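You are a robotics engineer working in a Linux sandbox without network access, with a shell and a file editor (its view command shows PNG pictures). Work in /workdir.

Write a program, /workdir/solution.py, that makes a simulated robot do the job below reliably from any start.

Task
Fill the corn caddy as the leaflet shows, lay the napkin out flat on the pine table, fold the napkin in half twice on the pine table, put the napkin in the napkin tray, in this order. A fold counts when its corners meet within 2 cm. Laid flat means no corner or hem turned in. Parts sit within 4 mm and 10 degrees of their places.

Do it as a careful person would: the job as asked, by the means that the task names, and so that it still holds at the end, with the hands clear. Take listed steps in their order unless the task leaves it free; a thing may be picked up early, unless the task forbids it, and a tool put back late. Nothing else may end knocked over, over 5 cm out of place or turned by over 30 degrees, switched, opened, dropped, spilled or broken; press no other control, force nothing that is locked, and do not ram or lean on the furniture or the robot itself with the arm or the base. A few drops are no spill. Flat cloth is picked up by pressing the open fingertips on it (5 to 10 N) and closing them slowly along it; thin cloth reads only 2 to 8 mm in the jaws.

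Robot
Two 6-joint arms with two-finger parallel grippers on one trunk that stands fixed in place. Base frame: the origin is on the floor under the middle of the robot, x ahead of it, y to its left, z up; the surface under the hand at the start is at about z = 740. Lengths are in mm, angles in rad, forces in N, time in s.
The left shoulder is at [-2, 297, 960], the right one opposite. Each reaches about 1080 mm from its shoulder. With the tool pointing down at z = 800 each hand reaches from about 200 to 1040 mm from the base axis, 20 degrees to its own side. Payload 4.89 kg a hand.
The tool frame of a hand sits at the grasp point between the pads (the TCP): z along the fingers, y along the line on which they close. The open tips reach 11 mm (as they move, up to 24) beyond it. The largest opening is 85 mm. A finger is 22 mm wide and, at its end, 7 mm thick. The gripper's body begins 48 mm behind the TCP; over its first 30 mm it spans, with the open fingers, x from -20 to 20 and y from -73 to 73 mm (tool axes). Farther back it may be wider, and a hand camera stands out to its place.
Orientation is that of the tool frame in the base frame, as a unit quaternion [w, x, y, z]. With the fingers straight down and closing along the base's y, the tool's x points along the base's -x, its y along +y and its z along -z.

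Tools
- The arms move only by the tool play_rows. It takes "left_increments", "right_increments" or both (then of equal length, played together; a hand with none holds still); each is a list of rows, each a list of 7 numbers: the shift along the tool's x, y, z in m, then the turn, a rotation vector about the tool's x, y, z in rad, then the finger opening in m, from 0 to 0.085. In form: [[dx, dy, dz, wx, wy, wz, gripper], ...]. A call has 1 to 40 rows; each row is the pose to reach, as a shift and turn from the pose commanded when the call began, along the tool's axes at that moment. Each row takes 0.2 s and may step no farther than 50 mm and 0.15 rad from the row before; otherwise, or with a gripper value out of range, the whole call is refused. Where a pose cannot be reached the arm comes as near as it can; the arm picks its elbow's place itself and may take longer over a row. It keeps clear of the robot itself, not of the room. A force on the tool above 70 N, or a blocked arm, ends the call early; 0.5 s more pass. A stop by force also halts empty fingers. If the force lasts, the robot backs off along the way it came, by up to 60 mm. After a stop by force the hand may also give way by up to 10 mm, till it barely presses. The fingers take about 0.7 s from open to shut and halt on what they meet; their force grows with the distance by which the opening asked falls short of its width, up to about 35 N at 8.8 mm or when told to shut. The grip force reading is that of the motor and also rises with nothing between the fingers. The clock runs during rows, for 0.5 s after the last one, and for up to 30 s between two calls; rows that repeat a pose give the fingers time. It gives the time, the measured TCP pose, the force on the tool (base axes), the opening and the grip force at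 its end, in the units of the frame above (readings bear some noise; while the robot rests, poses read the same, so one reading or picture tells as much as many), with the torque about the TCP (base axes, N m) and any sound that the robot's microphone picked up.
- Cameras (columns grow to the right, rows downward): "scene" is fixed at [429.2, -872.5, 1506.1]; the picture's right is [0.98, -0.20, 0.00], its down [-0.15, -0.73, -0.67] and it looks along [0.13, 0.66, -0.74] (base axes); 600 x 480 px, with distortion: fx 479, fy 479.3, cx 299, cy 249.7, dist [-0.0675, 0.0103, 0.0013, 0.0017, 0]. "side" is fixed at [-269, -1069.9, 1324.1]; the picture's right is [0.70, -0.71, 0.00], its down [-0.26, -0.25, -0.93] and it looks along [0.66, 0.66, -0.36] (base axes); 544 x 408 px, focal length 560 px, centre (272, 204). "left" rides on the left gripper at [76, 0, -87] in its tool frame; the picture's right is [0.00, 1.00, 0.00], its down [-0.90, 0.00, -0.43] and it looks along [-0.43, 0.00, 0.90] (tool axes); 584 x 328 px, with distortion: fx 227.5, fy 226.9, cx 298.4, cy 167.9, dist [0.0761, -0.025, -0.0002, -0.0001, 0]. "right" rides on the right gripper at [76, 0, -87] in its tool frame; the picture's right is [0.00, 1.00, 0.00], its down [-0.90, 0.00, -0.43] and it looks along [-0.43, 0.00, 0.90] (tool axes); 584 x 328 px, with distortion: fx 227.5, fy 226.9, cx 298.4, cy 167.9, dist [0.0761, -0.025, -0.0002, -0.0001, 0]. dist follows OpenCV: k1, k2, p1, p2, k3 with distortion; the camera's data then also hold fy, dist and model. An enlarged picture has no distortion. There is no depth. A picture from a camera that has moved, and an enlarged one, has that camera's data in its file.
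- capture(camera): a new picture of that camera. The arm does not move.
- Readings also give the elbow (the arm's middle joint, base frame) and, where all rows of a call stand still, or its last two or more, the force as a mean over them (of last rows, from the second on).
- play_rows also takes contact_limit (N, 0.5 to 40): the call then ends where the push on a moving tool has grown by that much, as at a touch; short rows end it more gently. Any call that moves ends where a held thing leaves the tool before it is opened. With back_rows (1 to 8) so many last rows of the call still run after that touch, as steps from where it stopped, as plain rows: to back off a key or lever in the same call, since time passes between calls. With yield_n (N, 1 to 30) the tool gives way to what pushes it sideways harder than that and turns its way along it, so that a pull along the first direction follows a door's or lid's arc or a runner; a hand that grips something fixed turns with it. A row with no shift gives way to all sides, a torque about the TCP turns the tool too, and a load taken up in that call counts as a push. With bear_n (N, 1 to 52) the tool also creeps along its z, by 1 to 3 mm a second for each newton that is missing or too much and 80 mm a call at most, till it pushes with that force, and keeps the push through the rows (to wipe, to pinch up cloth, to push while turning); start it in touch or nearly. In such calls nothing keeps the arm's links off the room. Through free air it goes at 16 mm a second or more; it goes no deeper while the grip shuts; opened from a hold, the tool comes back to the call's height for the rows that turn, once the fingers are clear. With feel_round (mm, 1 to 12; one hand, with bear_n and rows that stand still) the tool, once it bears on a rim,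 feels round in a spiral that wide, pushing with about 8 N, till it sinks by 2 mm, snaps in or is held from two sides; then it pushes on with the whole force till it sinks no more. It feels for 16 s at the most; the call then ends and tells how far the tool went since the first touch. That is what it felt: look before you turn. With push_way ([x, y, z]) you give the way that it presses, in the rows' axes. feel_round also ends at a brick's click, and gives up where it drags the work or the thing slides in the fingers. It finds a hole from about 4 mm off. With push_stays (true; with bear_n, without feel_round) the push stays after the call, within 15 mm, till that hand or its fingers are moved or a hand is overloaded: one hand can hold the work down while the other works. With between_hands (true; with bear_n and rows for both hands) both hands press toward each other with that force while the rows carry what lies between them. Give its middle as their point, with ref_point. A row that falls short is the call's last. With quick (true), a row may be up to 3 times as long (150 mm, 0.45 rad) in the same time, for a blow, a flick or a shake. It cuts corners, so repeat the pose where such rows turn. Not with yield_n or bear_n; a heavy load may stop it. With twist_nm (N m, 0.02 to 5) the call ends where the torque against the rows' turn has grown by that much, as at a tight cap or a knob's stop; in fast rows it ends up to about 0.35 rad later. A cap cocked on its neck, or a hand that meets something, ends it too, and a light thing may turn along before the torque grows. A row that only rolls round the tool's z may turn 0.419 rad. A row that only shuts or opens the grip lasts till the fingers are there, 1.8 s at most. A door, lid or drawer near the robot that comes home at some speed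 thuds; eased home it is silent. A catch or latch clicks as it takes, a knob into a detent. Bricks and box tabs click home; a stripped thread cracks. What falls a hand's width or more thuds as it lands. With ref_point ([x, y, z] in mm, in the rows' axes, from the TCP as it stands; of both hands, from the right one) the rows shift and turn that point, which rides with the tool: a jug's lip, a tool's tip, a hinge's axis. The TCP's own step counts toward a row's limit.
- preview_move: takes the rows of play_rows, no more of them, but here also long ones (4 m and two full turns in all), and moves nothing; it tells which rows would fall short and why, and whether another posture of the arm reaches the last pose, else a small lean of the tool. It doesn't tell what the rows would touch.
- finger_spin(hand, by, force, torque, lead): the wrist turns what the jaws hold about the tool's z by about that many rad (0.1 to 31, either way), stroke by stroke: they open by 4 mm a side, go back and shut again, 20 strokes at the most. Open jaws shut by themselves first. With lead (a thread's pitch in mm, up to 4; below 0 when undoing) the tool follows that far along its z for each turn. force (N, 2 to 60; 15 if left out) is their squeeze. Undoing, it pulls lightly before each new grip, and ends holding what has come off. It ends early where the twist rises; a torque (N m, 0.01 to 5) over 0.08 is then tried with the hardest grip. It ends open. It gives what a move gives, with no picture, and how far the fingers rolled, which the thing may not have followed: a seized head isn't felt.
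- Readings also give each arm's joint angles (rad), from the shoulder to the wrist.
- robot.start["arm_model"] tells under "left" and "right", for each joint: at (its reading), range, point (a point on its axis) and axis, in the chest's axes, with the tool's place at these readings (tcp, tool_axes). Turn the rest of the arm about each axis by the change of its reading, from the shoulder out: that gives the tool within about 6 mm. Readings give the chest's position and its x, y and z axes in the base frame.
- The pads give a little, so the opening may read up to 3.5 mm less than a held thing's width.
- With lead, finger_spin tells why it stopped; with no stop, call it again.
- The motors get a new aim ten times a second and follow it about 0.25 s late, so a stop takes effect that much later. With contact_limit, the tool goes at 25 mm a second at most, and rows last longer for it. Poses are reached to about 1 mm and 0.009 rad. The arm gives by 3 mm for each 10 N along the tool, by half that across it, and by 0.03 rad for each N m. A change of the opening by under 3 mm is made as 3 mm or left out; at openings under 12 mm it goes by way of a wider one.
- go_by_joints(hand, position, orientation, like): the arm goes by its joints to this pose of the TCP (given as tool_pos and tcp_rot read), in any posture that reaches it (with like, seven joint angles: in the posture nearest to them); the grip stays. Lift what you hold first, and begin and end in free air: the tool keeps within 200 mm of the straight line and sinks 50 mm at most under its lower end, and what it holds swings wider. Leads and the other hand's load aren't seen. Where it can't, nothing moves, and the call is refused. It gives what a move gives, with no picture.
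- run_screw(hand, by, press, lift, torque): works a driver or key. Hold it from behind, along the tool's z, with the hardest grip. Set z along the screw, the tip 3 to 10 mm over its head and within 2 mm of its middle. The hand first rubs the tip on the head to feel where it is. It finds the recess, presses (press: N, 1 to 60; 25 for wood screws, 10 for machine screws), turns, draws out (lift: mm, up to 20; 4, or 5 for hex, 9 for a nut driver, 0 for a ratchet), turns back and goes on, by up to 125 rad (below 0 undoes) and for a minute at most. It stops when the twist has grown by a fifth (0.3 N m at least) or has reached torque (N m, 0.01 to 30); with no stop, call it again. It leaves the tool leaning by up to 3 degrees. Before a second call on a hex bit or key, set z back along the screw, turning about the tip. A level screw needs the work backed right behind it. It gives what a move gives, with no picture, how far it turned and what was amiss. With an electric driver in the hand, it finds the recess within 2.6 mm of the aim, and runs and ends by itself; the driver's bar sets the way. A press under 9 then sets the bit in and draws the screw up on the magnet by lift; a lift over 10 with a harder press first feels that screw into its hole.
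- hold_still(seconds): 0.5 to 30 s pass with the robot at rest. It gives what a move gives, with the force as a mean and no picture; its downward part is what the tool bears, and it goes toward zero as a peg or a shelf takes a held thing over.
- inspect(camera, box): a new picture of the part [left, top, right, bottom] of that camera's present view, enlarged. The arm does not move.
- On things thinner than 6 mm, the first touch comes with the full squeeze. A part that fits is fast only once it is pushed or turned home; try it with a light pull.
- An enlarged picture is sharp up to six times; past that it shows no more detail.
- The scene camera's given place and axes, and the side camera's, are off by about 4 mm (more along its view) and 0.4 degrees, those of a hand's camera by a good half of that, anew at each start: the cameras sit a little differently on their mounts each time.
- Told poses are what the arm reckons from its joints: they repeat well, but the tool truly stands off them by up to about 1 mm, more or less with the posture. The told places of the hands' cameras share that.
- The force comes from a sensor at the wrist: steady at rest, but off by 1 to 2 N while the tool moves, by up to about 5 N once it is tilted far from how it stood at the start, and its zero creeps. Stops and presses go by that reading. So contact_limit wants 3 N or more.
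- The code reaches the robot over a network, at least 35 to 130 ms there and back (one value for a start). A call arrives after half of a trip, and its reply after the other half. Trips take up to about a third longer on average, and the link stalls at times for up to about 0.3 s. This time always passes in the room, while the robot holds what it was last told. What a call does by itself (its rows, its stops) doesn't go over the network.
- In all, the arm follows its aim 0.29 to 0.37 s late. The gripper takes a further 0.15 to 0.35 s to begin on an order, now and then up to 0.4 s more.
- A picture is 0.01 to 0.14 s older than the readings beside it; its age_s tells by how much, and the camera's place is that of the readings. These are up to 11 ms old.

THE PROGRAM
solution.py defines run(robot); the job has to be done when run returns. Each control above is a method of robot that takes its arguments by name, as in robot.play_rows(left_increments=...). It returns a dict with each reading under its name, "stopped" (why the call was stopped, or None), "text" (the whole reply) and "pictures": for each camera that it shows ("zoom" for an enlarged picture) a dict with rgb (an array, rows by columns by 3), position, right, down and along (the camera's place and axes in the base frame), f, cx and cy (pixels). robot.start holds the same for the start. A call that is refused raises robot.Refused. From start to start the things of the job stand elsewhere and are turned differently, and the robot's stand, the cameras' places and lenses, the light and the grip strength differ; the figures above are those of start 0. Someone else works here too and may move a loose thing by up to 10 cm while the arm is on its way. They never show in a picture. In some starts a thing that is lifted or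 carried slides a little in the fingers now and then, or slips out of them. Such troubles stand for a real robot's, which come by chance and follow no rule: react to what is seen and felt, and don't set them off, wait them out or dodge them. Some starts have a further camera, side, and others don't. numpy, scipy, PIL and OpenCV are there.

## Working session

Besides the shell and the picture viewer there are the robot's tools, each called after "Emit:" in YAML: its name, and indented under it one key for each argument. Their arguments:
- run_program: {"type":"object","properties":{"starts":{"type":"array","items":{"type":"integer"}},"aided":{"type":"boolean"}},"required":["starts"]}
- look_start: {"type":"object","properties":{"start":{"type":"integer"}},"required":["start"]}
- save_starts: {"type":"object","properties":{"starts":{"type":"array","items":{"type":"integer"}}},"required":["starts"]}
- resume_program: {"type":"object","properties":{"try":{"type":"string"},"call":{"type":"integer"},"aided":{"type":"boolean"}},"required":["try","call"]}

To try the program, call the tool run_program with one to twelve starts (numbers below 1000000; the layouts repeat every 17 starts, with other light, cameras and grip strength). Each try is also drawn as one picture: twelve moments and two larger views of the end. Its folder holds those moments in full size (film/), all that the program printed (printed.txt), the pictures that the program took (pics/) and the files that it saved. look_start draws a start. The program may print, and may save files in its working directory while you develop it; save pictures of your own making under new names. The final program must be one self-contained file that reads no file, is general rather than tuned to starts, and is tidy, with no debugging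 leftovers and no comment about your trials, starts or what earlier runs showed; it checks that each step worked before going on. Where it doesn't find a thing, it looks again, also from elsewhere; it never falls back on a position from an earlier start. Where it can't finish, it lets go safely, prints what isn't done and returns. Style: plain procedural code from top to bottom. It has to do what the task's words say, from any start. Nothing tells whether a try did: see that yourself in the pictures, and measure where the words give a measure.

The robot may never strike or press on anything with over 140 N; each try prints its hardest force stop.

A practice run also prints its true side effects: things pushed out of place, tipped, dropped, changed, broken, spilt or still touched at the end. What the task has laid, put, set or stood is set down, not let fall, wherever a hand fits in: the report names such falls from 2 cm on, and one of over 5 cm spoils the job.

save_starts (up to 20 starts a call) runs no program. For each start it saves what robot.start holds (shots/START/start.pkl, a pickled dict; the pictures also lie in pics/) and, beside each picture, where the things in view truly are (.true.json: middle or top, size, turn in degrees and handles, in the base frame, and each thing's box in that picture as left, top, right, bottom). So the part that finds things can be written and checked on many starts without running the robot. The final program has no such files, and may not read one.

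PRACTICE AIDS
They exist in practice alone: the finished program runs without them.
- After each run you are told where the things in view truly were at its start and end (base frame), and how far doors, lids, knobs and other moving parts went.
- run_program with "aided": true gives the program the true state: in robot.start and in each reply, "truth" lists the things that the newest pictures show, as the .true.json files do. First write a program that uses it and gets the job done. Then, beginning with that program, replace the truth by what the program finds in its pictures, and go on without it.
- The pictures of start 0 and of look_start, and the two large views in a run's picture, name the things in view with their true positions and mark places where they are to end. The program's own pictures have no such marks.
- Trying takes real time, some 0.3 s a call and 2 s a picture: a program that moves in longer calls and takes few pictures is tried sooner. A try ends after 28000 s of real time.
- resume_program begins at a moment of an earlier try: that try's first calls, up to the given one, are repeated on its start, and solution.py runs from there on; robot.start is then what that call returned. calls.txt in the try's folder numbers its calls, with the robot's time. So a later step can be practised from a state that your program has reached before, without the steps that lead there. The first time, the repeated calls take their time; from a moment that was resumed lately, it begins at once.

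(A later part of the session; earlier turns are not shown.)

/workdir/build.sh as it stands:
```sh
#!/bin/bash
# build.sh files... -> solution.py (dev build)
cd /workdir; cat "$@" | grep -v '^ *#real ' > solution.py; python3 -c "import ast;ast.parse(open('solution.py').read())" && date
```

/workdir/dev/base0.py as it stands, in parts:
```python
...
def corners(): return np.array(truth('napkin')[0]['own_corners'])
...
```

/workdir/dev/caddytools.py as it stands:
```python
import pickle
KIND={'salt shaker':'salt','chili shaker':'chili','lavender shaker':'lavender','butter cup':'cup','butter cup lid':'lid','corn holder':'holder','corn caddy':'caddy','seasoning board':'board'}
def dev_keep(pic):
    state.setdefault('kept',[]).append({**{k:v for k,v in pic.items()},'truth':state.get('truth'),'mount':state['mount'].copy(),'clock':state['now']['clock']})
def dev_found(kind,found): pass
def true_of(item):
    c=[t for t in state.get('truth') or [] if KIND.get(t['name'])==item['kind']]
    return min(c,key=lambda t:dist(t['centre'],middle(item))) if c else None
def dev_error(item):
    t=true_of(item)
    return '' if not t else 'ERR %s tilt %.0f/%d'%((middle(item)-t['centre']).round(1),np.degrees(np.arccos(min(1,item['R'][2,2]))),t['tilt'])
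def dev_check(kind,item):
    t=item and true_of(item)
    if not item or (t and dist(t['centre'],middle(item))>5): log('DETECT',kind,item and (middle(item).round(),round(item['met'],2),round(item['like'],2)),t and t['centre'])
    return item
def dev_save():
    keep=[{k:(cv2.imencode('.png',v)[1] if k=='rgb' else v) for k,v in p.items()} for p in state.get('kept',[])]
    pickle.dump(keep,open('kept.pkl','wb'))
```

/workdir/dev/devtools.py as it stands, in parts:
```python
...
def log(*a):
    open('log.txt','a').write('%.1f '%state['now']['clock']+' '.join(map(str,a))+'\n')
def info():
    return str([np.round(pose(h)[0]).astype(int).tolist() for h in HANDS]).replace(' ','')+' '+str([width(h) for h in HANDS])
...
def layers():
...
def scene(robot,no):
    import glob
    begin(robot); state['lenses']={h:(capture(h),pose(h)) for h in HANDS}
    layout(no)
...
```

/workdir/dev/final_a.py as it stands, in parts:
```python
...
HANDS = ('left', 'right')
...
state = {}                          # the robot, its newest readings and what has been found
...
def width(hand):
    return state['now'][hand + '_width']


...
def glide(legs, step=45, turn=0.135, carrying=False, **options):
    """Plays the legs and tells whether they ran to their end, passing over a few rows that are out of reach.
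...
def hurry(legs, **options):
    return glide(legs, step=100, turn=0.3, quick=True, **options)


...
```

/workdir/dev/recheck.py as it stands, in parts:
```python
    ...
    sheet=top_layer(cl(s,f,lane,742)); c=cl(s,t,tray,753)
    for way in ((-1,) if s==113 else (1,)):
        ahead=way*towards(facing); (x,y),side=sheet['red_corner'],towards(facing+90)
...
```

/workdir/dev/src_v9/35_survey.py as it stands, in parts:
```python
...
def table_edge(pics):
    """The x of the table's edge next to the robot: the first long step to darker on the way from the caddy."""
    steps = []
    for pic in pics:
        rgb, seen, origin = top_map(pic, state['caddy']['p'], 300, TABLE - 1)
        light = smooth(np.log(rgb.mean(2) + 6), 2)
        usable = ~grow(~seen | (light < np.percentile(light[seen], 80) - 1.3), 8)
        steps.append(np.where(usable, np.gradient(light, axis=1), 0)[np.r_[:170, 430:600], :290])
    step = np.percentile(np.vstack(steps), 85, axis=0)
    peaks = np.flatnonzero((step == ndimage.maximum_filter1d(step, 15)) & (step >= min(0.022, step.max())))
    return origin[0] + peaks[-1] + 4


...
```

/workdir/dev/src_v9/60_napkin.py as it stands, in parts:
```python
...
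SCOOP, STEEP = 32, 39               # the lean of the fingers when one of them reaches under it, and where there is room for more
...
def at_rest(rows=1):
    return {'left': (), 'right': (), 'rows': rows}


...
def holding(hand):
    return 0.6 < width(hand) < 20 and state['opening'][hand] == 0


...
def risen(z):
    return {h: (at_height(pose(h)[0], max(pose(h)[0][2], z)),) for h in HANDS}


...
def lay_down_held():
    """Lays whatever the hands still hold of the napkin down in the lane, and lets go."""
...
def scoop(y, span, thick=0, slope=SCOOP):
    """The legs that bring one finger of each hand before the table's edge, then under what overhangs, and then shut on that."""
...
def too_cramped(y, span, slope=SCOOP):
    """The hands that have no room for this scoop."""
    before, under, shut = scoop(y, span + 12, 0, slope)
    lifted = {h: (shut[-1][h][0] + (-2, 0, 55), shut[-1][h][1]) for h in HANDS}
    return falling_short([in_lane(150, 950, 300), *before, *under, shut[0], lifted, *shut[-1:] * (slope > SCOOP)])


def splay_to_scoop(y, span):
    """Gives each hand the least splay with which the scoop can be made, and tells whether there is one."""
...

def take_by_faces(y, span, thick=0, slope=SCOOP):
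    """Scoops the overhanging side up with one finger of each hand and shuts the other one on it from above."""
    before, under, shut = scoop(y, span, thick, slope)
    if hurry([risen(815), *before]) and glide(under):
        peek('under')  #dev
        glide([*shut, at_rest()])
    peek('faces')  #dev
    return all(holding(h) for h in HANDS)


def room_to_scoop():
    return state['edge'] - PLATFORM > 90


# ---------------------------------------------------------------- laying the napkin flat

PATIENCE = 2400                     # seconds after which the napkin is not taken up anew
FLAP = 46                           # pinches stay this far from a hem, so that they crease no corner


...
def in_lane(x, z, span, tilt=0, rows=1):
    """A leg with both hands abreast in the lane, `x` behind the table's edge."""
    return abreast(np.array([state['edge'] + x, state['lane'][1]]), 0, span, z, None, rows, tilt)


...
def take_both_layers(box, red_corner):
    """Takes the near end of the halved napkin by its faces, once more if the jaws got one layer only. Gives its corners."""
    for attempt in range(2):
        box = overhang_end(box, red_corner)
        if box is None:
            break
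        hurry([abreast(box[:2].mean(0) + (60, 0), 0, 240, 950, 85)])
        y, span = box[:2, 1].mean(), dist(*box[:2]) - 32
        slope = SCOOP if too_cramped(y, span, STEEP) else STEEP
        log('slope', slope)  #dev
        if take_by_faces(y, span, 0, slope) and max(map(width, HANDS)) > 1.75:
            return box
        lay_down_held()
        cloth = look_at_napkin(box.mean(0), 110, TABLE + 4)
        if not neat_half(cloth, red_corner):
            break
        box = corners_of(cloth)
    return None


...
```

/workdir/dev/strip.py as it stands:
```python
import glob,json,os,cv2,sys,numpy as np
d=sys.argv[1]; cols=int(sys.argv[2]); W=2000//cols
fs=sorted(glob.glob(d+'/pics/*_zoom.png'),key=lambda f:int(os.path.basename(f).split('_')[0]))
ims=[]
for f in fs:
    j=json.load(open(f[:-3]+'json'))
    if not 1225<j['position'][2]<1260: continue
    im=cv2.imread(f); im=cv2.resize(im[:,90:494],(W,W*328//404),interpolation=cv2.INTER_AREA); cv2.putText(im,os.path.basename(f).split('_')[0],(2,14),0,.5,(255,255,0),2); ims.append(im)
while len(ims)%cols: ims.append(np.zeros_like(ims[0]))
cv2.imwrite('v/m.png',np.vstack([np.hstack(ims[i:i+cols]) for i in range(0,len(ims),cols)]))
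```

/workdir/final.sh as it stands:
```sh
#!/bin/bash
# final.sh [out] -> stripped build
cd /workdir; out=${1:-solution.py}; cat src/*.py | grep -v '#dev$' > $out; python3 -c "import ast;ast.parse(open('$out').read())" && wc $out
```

View /workdir/v/m.png

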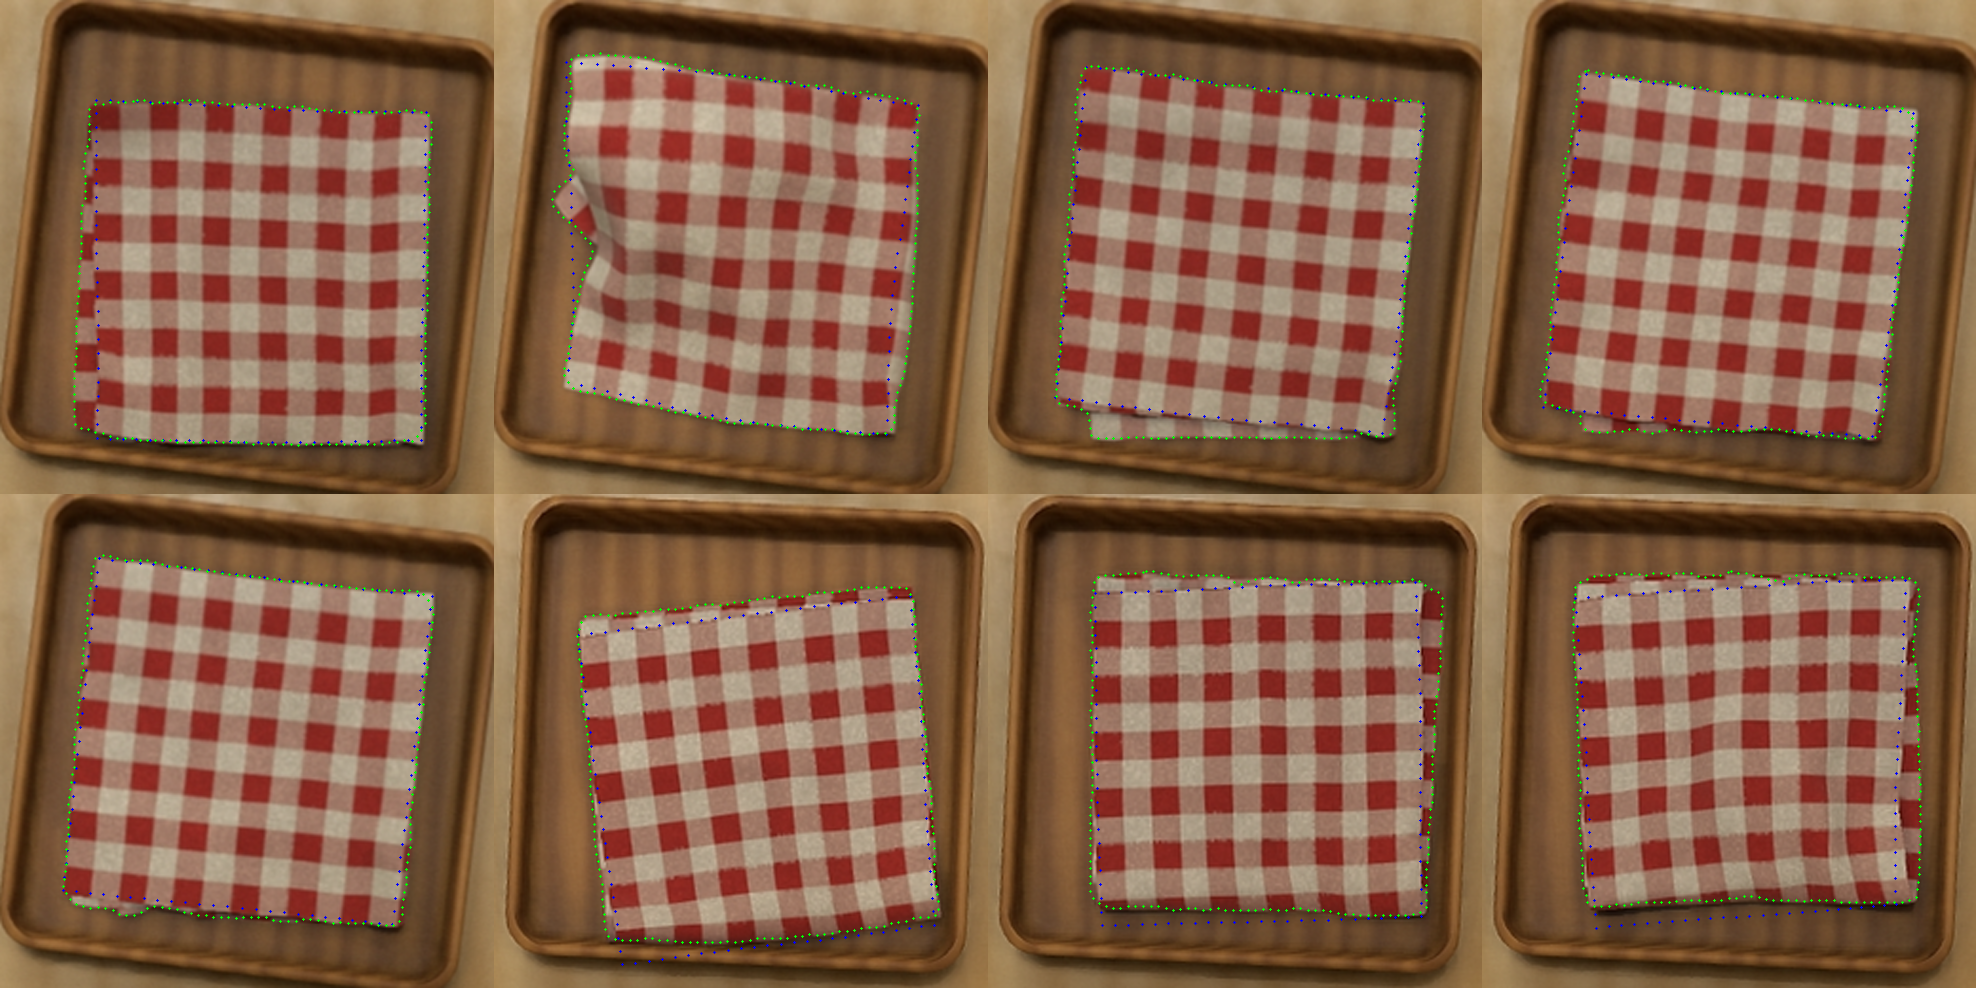

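```bash
cd /workdir && sed -i 's/for way in ((-1,) if s==113 else (1,)):/for way in (1,):/' dev/recheck.py && python3 dev/recheck.py; python3 - <<'EOF'
p='/workdir/src/60_napkin.py'; s=open(p).read()
old=s[s.index("def take_by_faces"):s.index("def room_to_scoop")]
new='''def take_by_faces(y, span, thick=0, slope=SCOOP):
    """Scoops the overhanging side up with one finger of each hand and shuts the other one on it from above.

    Where a finger catches under the table top, the hands back out the way they came and try again from further off.
    """
    for attempt in range(3):
        before, under, shut = scoop(y, span, thick, slope)
        if not (hurry([risen(815), *before]) and glide(under)):
            break
        if glide([*shut, at_rest()]) or not state['now']['stopped'] or state['opening']['left'] < 85:
            break
        log('CAUGHT', info())  #dev
        glide([under[1], under[0], before[1]])
        state['edge'] -= 2.5
    log('faces', info(), layers())  #dev
    return all(holding(h) for h in HANDS)


'''
s=s.replace(old,new)
a="if take_by_faces(y, span, 0, slope) and max(map(width, HANDS)) > 1.75:"
assert a in s
s=s.replace(a,"if take_by_faces(y, span, 0, slope) and width('left') > 1.85 - state['slack'] / 40:")
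s=s.replace("once more if the jaws got one layer only. Gives its corners.","once more if its open side got one layer only. Gives its corners.")
s=s.replace("PATIENCE = 2400 ","PATIENCE = 3600 ")
open(p,'w').write(s)
p='/workdir/src/35_survey.py'; s=open(p).read()
s=s.replace("return origin[0] + peaks[-1] + 4","return origin[0] + peaks[-1] + 3"); open(p,'w').write(s)
EOF
cat dev/f1.py; grep -n "open side got" src/60_napkin.py | awk '{print length}'
```

```text
113 408 1 gap 21.2 [14.   2.4  1.   2. ] min -3.2 ear False beside -14.2
113 571 1 gap 22.3 [2.  7.4 4.  7. ] min -8.4 ear False beside -21.0
113 819 1 gap 24.2 [ 2.   3.7 17.6  2.8] min -1.0 ear False beside -13.5
113 1054 1 gap 18.9 [ 2.8  3.7 10.4  3. ] min -3.2 ear False beside -17.2
113 1242 1 gap 19.7 [ 2.   5.1 10.6  2. ] min -3.2 ear False beside -23.4
116 371 1 gap 11.3 [ 9.  -8.4  3.   2.8] min -13.0 ear False beside -15.4
116 849 1 gap 21.4 [11.  -8.6  4.  13.4] min -10.2 ear False beside -15.6
116 992 1 gap 16.6 [ 11.2 -11.    4.    7.2] min -11.0 ear False beside -19.6
job=run
def run(robot):
    global dev_late
    dev_late=lambda: time.time()-state['t0']>4400
    try: job(robot)
    finally:
        state['kept']=[p for p in state.get('kept',[]) if p['clock']<state.get('caddy_done',1e9)]; dev_save()
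133
```

```bash
cd /workdir && python3 - <<'EOF'
p='/workdir/src/60_napkin.py'; s=open(p).read()
s=s.replace('"""Takes the near end of the halved napkin by its faces, once more if its open side got one layer only. Gives its corners."""','"""Takes the halved napkin\'s near end by its faces, once more if a layer was missed at the open side. Gives its corners."""')
open(p,'w').write(s)
EOF
cat > dev/b1.py <<'EOF'
def run(robot):
    scene(robot,14)
    true=state['edge']
    for err,span,slope in ((7,317,SCOOP),(5,145,STEEP)):
        state['edge']=true+err
        hurry([in_lane(150,1000,300)]); hurry([{h:(None,None,85) for h in HANDS}])
        y=state['lane'][1]
        if slope==SCOOP: splay_to_scoop(y,span)
        else: state['bearing']={}; slope=SCOOP if too_cramped(y,span,STEEP) else STEEP
        take_by_faces(y,span,0,slope); log('edge error now',state['edge']-true)
        lay_down_held(); log(info())
    print(open('log.txt').read())
EOF
./build.sh src/*.py dev/devtools.py dev/caddytools.py dev/b1.py
```

```text
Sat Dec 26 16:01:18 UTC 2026
```

Emit:
resume_program:
  try: "061_start116"
  call: 2
  aided: true

```text
start 116: the program ran to its end; ended at 56 s after 31 calls; force stops 3, the hardest at 89 N; side effects: none; picture: runs/062_start116/film.png
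truly, at the start (base frame, mm): corn caddy middle [348.0, -305.0, 756.0], turned -85.0 degrees; salt shaker middle [538.0, -462.0, 772.0], turned -68.0 degrees; chili shaker middle [674.0, -233.0, 772.0], turned 150.0 degrees; lavender shaker middle [495.0, -272.0, 784.0], turned 7.0 degrees; butter cup middle [564.0, -353.0, 772.0], turned 122.0 degrees; butter cup lid middle [678.0, -393.0, 752.0], turned 172.0 degrees; corn holder middle [597.0, -267.0, 761.0], turned -16.0 degrees; corn holder middle [460.0, -381.0, 751.0], turned 16.0 degrees; napkin middle [558.0, 48.0, 759.0], its own corners [[532.0, -73.0, 741.0], [474.0, 31.0, 741.0], [631.0, 128.0, 741.0], [570.0, 65.0, 791.0]], 23% lying open; pine table top [648.0, -190.0, 740.0], turned 90.0 degrees; napkin tray top [388.0, 362.0, 746.0], turned -88.0 degrees; seasoning board middle [551.0, -317.0, 758.0], turned -92.0 degrees; napkin tray middle [388.0, 362.0, 755.0], turned -88.0 degrees
truly, at the end (base frame, mm): corn caddy middle [348.0, -305.0, 756.0], turned -85.0 degrees; salt shaker middle [538.0, -462.0, 772.0], turned -68.0 degrees; chili shaker middle [674.0, -233.0, 772.0], turned 150.0 degrees; lavender shaker middle [495.0, -272.0, 784.0], turned 7.0 degrees; butter cup middle [564.0, -353.0, 772.0], turned 122.0 degrees; butter cup lid middle [678.0, -393.0, 752.0], turned 172.0 degrees; corn holder middle [597.0, -267.0, 761.0], turned -16.0 degrees; corn holder middle [460.0, -381.0, 751.0], turned 16.0 degrees; napkin middle [558.0, 48.0, 759.0], its own corners [[532.0, -73.0, 741.0], [474.0, 31.0, 741.0], [631.0, 128.0, 741.0], [570.0, 65.0, 791.0]], 23% lying open; pine table top [648.0, -190.0, 740.0], turned 90.0 degrees; napkin tray top [388.0, 362.0, 746.0], turned -88.0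 degrees; napkin tray middle [388.0, 362.0, 755.0], turned -88.0 degrees; seasoning board middle [551.0, -317.0, 758.0], turned -92.0 degrees
2.9 scene 14 253.0 [483.  18.] [388. 362.] 2
6.0 splay {'left': (0, 7), 'right': (0, 0)}
11.6 stopped play_rows stopped in row 4 (left hand): the force on the tool passed its limit at 89 N (the readings are from after the stop); the commanded pose is now the measured one
11.6 CAUGHT [[280,174,739],[282,-141,738]] [85.0, 85.0]
19.1 stopped play_rows stopped in row 4 (left hand): the force on the tool passed its limit at 70 N (the readings are from after the stop); the commanded pose is now the measured one
19.1 CAUGHT [[278,173,743],[279,-140,742]] [85.0, 85.0]
28.9 faces [[252,174,774],[253,-140,773]] [0.0, 0.0] 
28.9 edge error now 2.0
28.9 LOST [[252,174,774],[253,-140,773]] [0.0, 0.0]
32.6 [[252,174,865],[253,-141,864]] [50.0, 50.0]
43.1 stopped play_rows stopped in row 5 (right hand): the force on the tool passed its limit at 76 N (the readings are from after the stop); the commanded pose is now the measured one
43.1 CAUGHT [[278,91,743],[278,-55,743]] [84.7, 84.7]
52.9 faces [[254,91,773],[254,-54,773]] [0.0, 0.0] 
52.9 edge error now 2.5
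52.9 LOST [[254,91,773],[254,-54,773]] [0.0, 0.0]
56.4 [[254,91,865],[254,-54,866]] [50.0, 50.0]
```

```bash
cd /workdir && ./final.sh && cp solution.py dev/final_b.py && diff dev/final_a.py dev/final_b.py; python3 dev/names.py solution.py; awk 'length>130' solution.py | wc -l; python3 dev/strip.py runs/061_start117 10
```

```text
  2181  14710 107152 solution.py
761c761
<     return origin[0] + peaks[-1] + 4
---
>     return origin[0] + peaks[-1] + 3
1649,1652c1649,1660
<     """Scoops the overhanging side up with one finger of each hand and shuts the other one on it from above."""
<     before, under, shut = scoop(y, span, thick, slope)
<     if hurry([risen(815), *before]) and glide(under):
<         glide([*shut, at_rest()])
---
>     """Scoops the overhanging side up with one finger of each hand and shuts the other one on it from above.
> 
>     Where a finger catches under the table top, the hands back out the way they came and try again from further off.
>     """
>     for attempt in range(3):
>         before, under, shut = scoop(y, span, thick, slope)
>         if not (hurry([risen(815), *before]) and glide(under)):
>             break
>         if glide([*shut, at_rest()]) or not state['now']['stopped'] or state['opening']['left'] < 85:
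>             break
>         glide([under[1], under[0], before[1]])
>         state['edge'] -= 2.5
1662c1670
< PATIENCE = 2400                     # seconds after which the napkin is not taken up anew
---
> PATIENCE = 3600                     # seconds after which the napkin is not taken up anew
2000c2008
<     """Takes the near end of the halved napkin by its faces, once more if the jaws got one layer only. Gives its corners."""
---
>     """Takes the halved napkin's near end by its faces, once more if a layer was missed at the open side. Gives its corners."""
2008c2016
<         if take_by_faces(y, span, 0, slope) and max(map(width, HANDS)) > 1.75:
---
>         if take_by_faces(y, span, 0, slope) and width('left') > 1.85 - state['slack'] / 40:
unused []
0
```

View /workdir/v/m.png

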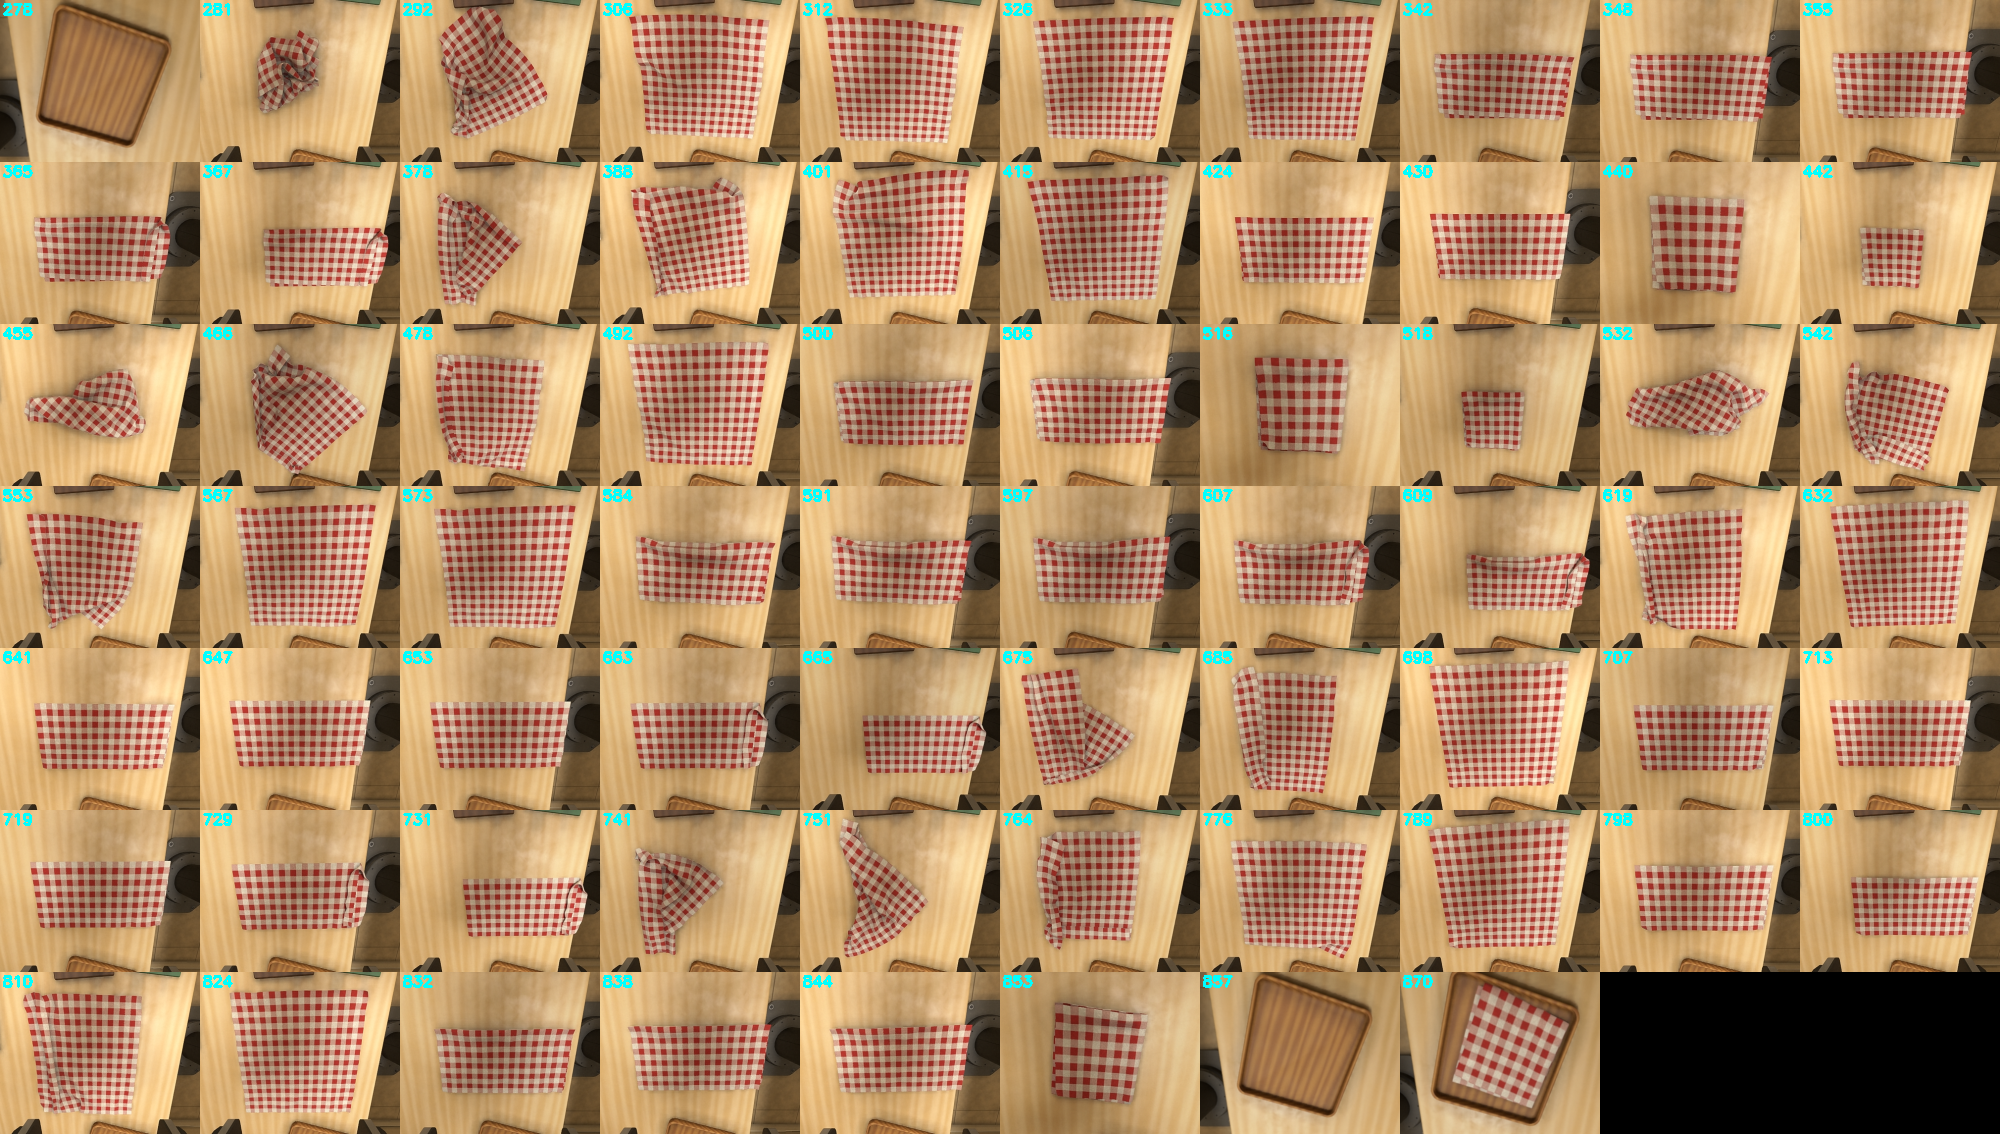

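```bash
cd /workdir && python3 - <<'EOF'
import cv2,numpy as np
L=[l.split() for l in open('/workdir/runs/061_start117/calls.txt')]
out=[];t0=0
for l in L[290:]:
    t=float(l[1]); k={'play_rows':'','preview_move':'v','inspect':'I','capture':'C'}.get(l[3],l[3])
    out.append(('\n[%s %.0f] '%(l[0],t) if k in('I','C') else k if k else '%.1f'%(t-t0))); t0=t
print('\n'.join(x for x in ' '.join(out).split('\n') if ' 3.6' in x or ' 3.7' in x))
ims=[cv2.resize(cv2.imread(f'runs/061_start117/pics/{k}_zoom.png')[80:280,340:500],None,fx=2.4,fy=2.4,interpolation=cv2.INTER_CUBIC) for k in (355,365,653,663,719,729,430,506,844,607)]
cv2.imwrite('v/m.png',np.vstack([np.hstack(ims[:5]),np.hstack(ims[5:])]))
EOF
```

```text
[313 471]  1.7 v 1.6 2.3 3.7 0.8 2.3 0.9 1.8 
[344 550]  v 2.0 v 3.5 1.6 2.3 3.6 3.4 4.3 2.8 2.5 
[356 576]  v v 2.0 v 3.1 1.5 2.3 3.7 3.3 4.3 2.6 1.7 
[383 634]  2.3 v 2.4 2.3 3.7 4.0 2.7 2.5 
[428 744]  v v 1.9 v 3.6 1.7 2.2 3.7 2.6 4.3 3.5 2.5 
[455 803]  2.3 v 2.3 2.2 3.7 4.1 2.7 1.9 
[489 885]  3.0 8.3 1.5 3.7 3.5 5.7 3.1 1.7 2.6 
[499 918]  v v 2.0 v 4.5 2.4 2.3 3.6 2.8 5.2 3.5 2.6 
[541 1009]  1.5 v 1.5 2.3 3.6 0.9 2.3 1.7 1.8 
[562 1056]  v v 1.9 v 3.5 1.4 2.3 3.6 3.4 5.1 3.6 2.6 
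[595 1123]  2.4 v 2.4 2.2 3.7 0.8 2.3 1.7 1.9 
[626 1201]  v v 1.9 v 3.7 1.4 2.3 3.7 3.3 4.3 2.6 2.6 
[659 1270]  1.5 v 1.5 2.3 3.6 0.9 2.3 0.8 2.6 
[671 1287]  3.1 8.6 1.5 3.7 4.5 3.1 1.8 1.6 
[690 1348]  2.3 8.7 1.4 2.7 7.9 1.4 3.6 5.3 2.3 1.7 2.5 
[702 1388]  v 1.8 v 3.9 2.5 2.2 3.7 3.3 5.2 3.5 1.7 
[714 1416]  v v 1.9 v 3.2 1.5 2.3 3.6 2.6 5.2 2.6 2.6 
[737 1468]  2.7 5.6 2.7 3.7 3.9 4.5 2.2 1.8 2.5 
[747 1497]  v v 1.9 v 3.5 1.5 2.3 3.6 3.5 5.1 2.7 1.8 
[780 1562]  1.7 v 1.5 2.2 3.7 4.2 2.7 1.8 
[793 1584]  2.2 v 4.5 1.6 2.3 3.6 v 4.3 2.6 2.7 2.2 
```

View /workdir/v/m.png

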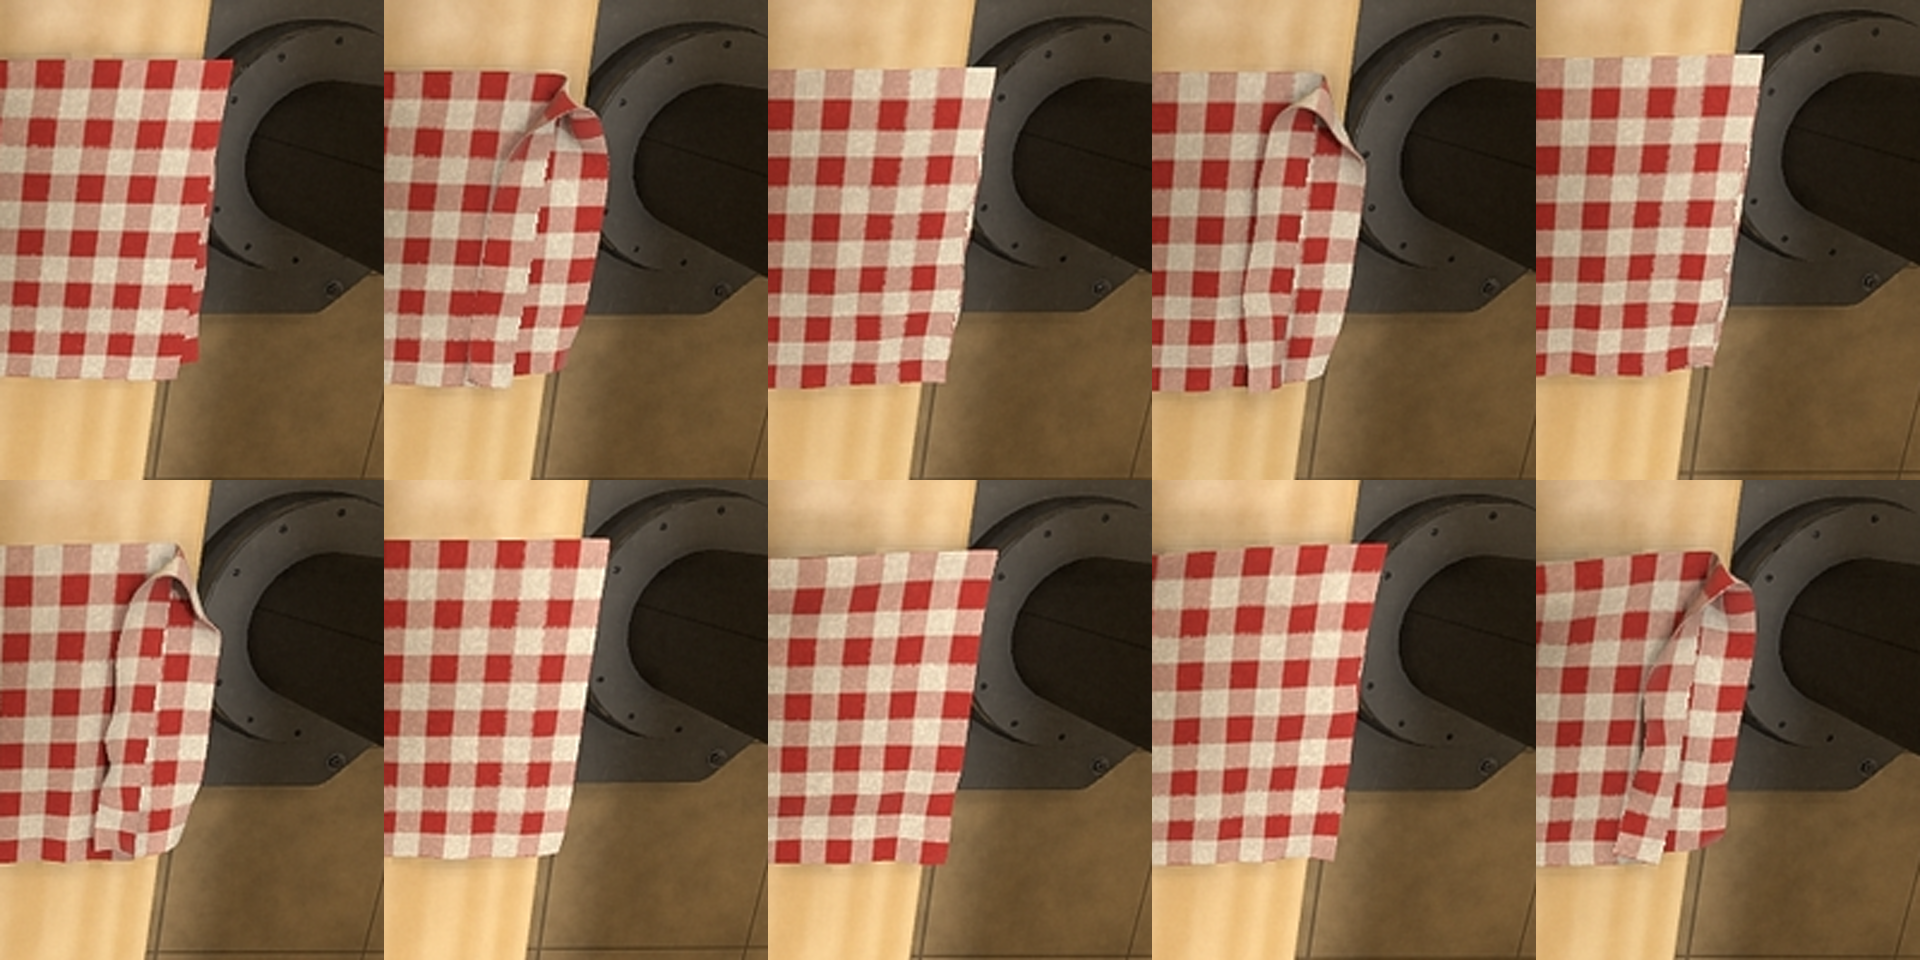

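```bash
cd /workdir; ls; cat dev/f1.py; cat final.sh; cat build.sh; diff dev/final_a.py dev/final_b.py; cmp solution.py dev/final_b.py; wc solution.py
```

```text
build.sh
dev
final.sh
pics
runs
shots
solution.py
src
start0
v
job=run
def run(robot):
    global dev_late
    dev_late=lambda: time.time()-state['t0']>4400
    try: job(robot)
    finally:
        state['kept']=[p for p in state.get('kept',[]) if p['clock']<state.get('caddy_done',1e9)]; dev_save()
#!/bin/bash
# final.sh [out] -> stripped build
cd /workdir; out=${1:-solution.py}; cat src/*.py | grep -v '#dev$' > $out; python3 -c "import ast;ast.parse(open('$out').read())" && wc $out
#!/bin/bash
# build.sh files... -> solution.py (dev build)
cd /workdir; cat "$@" | grep -v '^ *#real ' > solution.py; python3 -c "import ast;ast.parse(open('solution.py').read())" && date
761c761
<     return origin[0] + peaks[-1] + 4
---
>     return origin[0] + peaks[-1] + 3
1649,1652c1649,1660
<     """Scoops the overhanging side up with one finger of each hand and shuts the other one on it from above."""
<     before, under, shut = scoop(y, span, thick, slope)
<     if hurry([risen(815), *before]) and glide(under):
<         glide([*shut, at_rest()])
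---
>     """Scoops the overhanging side up with one finger of each hand and shuts the other one on it from above.
> 
>     Where a finger catches under the table top, the hands back out the way they came and try again from further off.
>     """
>     for attempt in range(3):
>         before, under, shut = scoop(y, span, thick, slope)
>         if not (hurry([risen(815), *before]) and glide(under)):
>             break
>         if glide([*shut, at_rest()]) or not state['now']['stopped'] or state['opening']['left'] < 85:
>             break
>         glide([under[1], under[0], before[1]])
>         state['edge'] -= 2.5
1662c1670
< PATIENCE = 2400                     # seconds after which the napkin is not taken up anew
---
> PATIENCE = 3600                     # seconds after which the napkin is not taken up anew
2000c2008
<     """Takes the near end of the halved napkin by its faces, once more if the jaws got one layer only. Gives its corners."""
---
>     """Takes the halved napkin's near end by its faces, once more if a layer was missed at the open side. Gives its corners."""
2008c2016
<         if take_by_faces(y, span, 0, slope) and max(map(width, HANDS)) > 1.75:
---
>         if take_by_faces(y, span, 0, slope) and width('left') > 1.85 - state['slack'] / 40:
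  2181  14710 107152 solution.py
```

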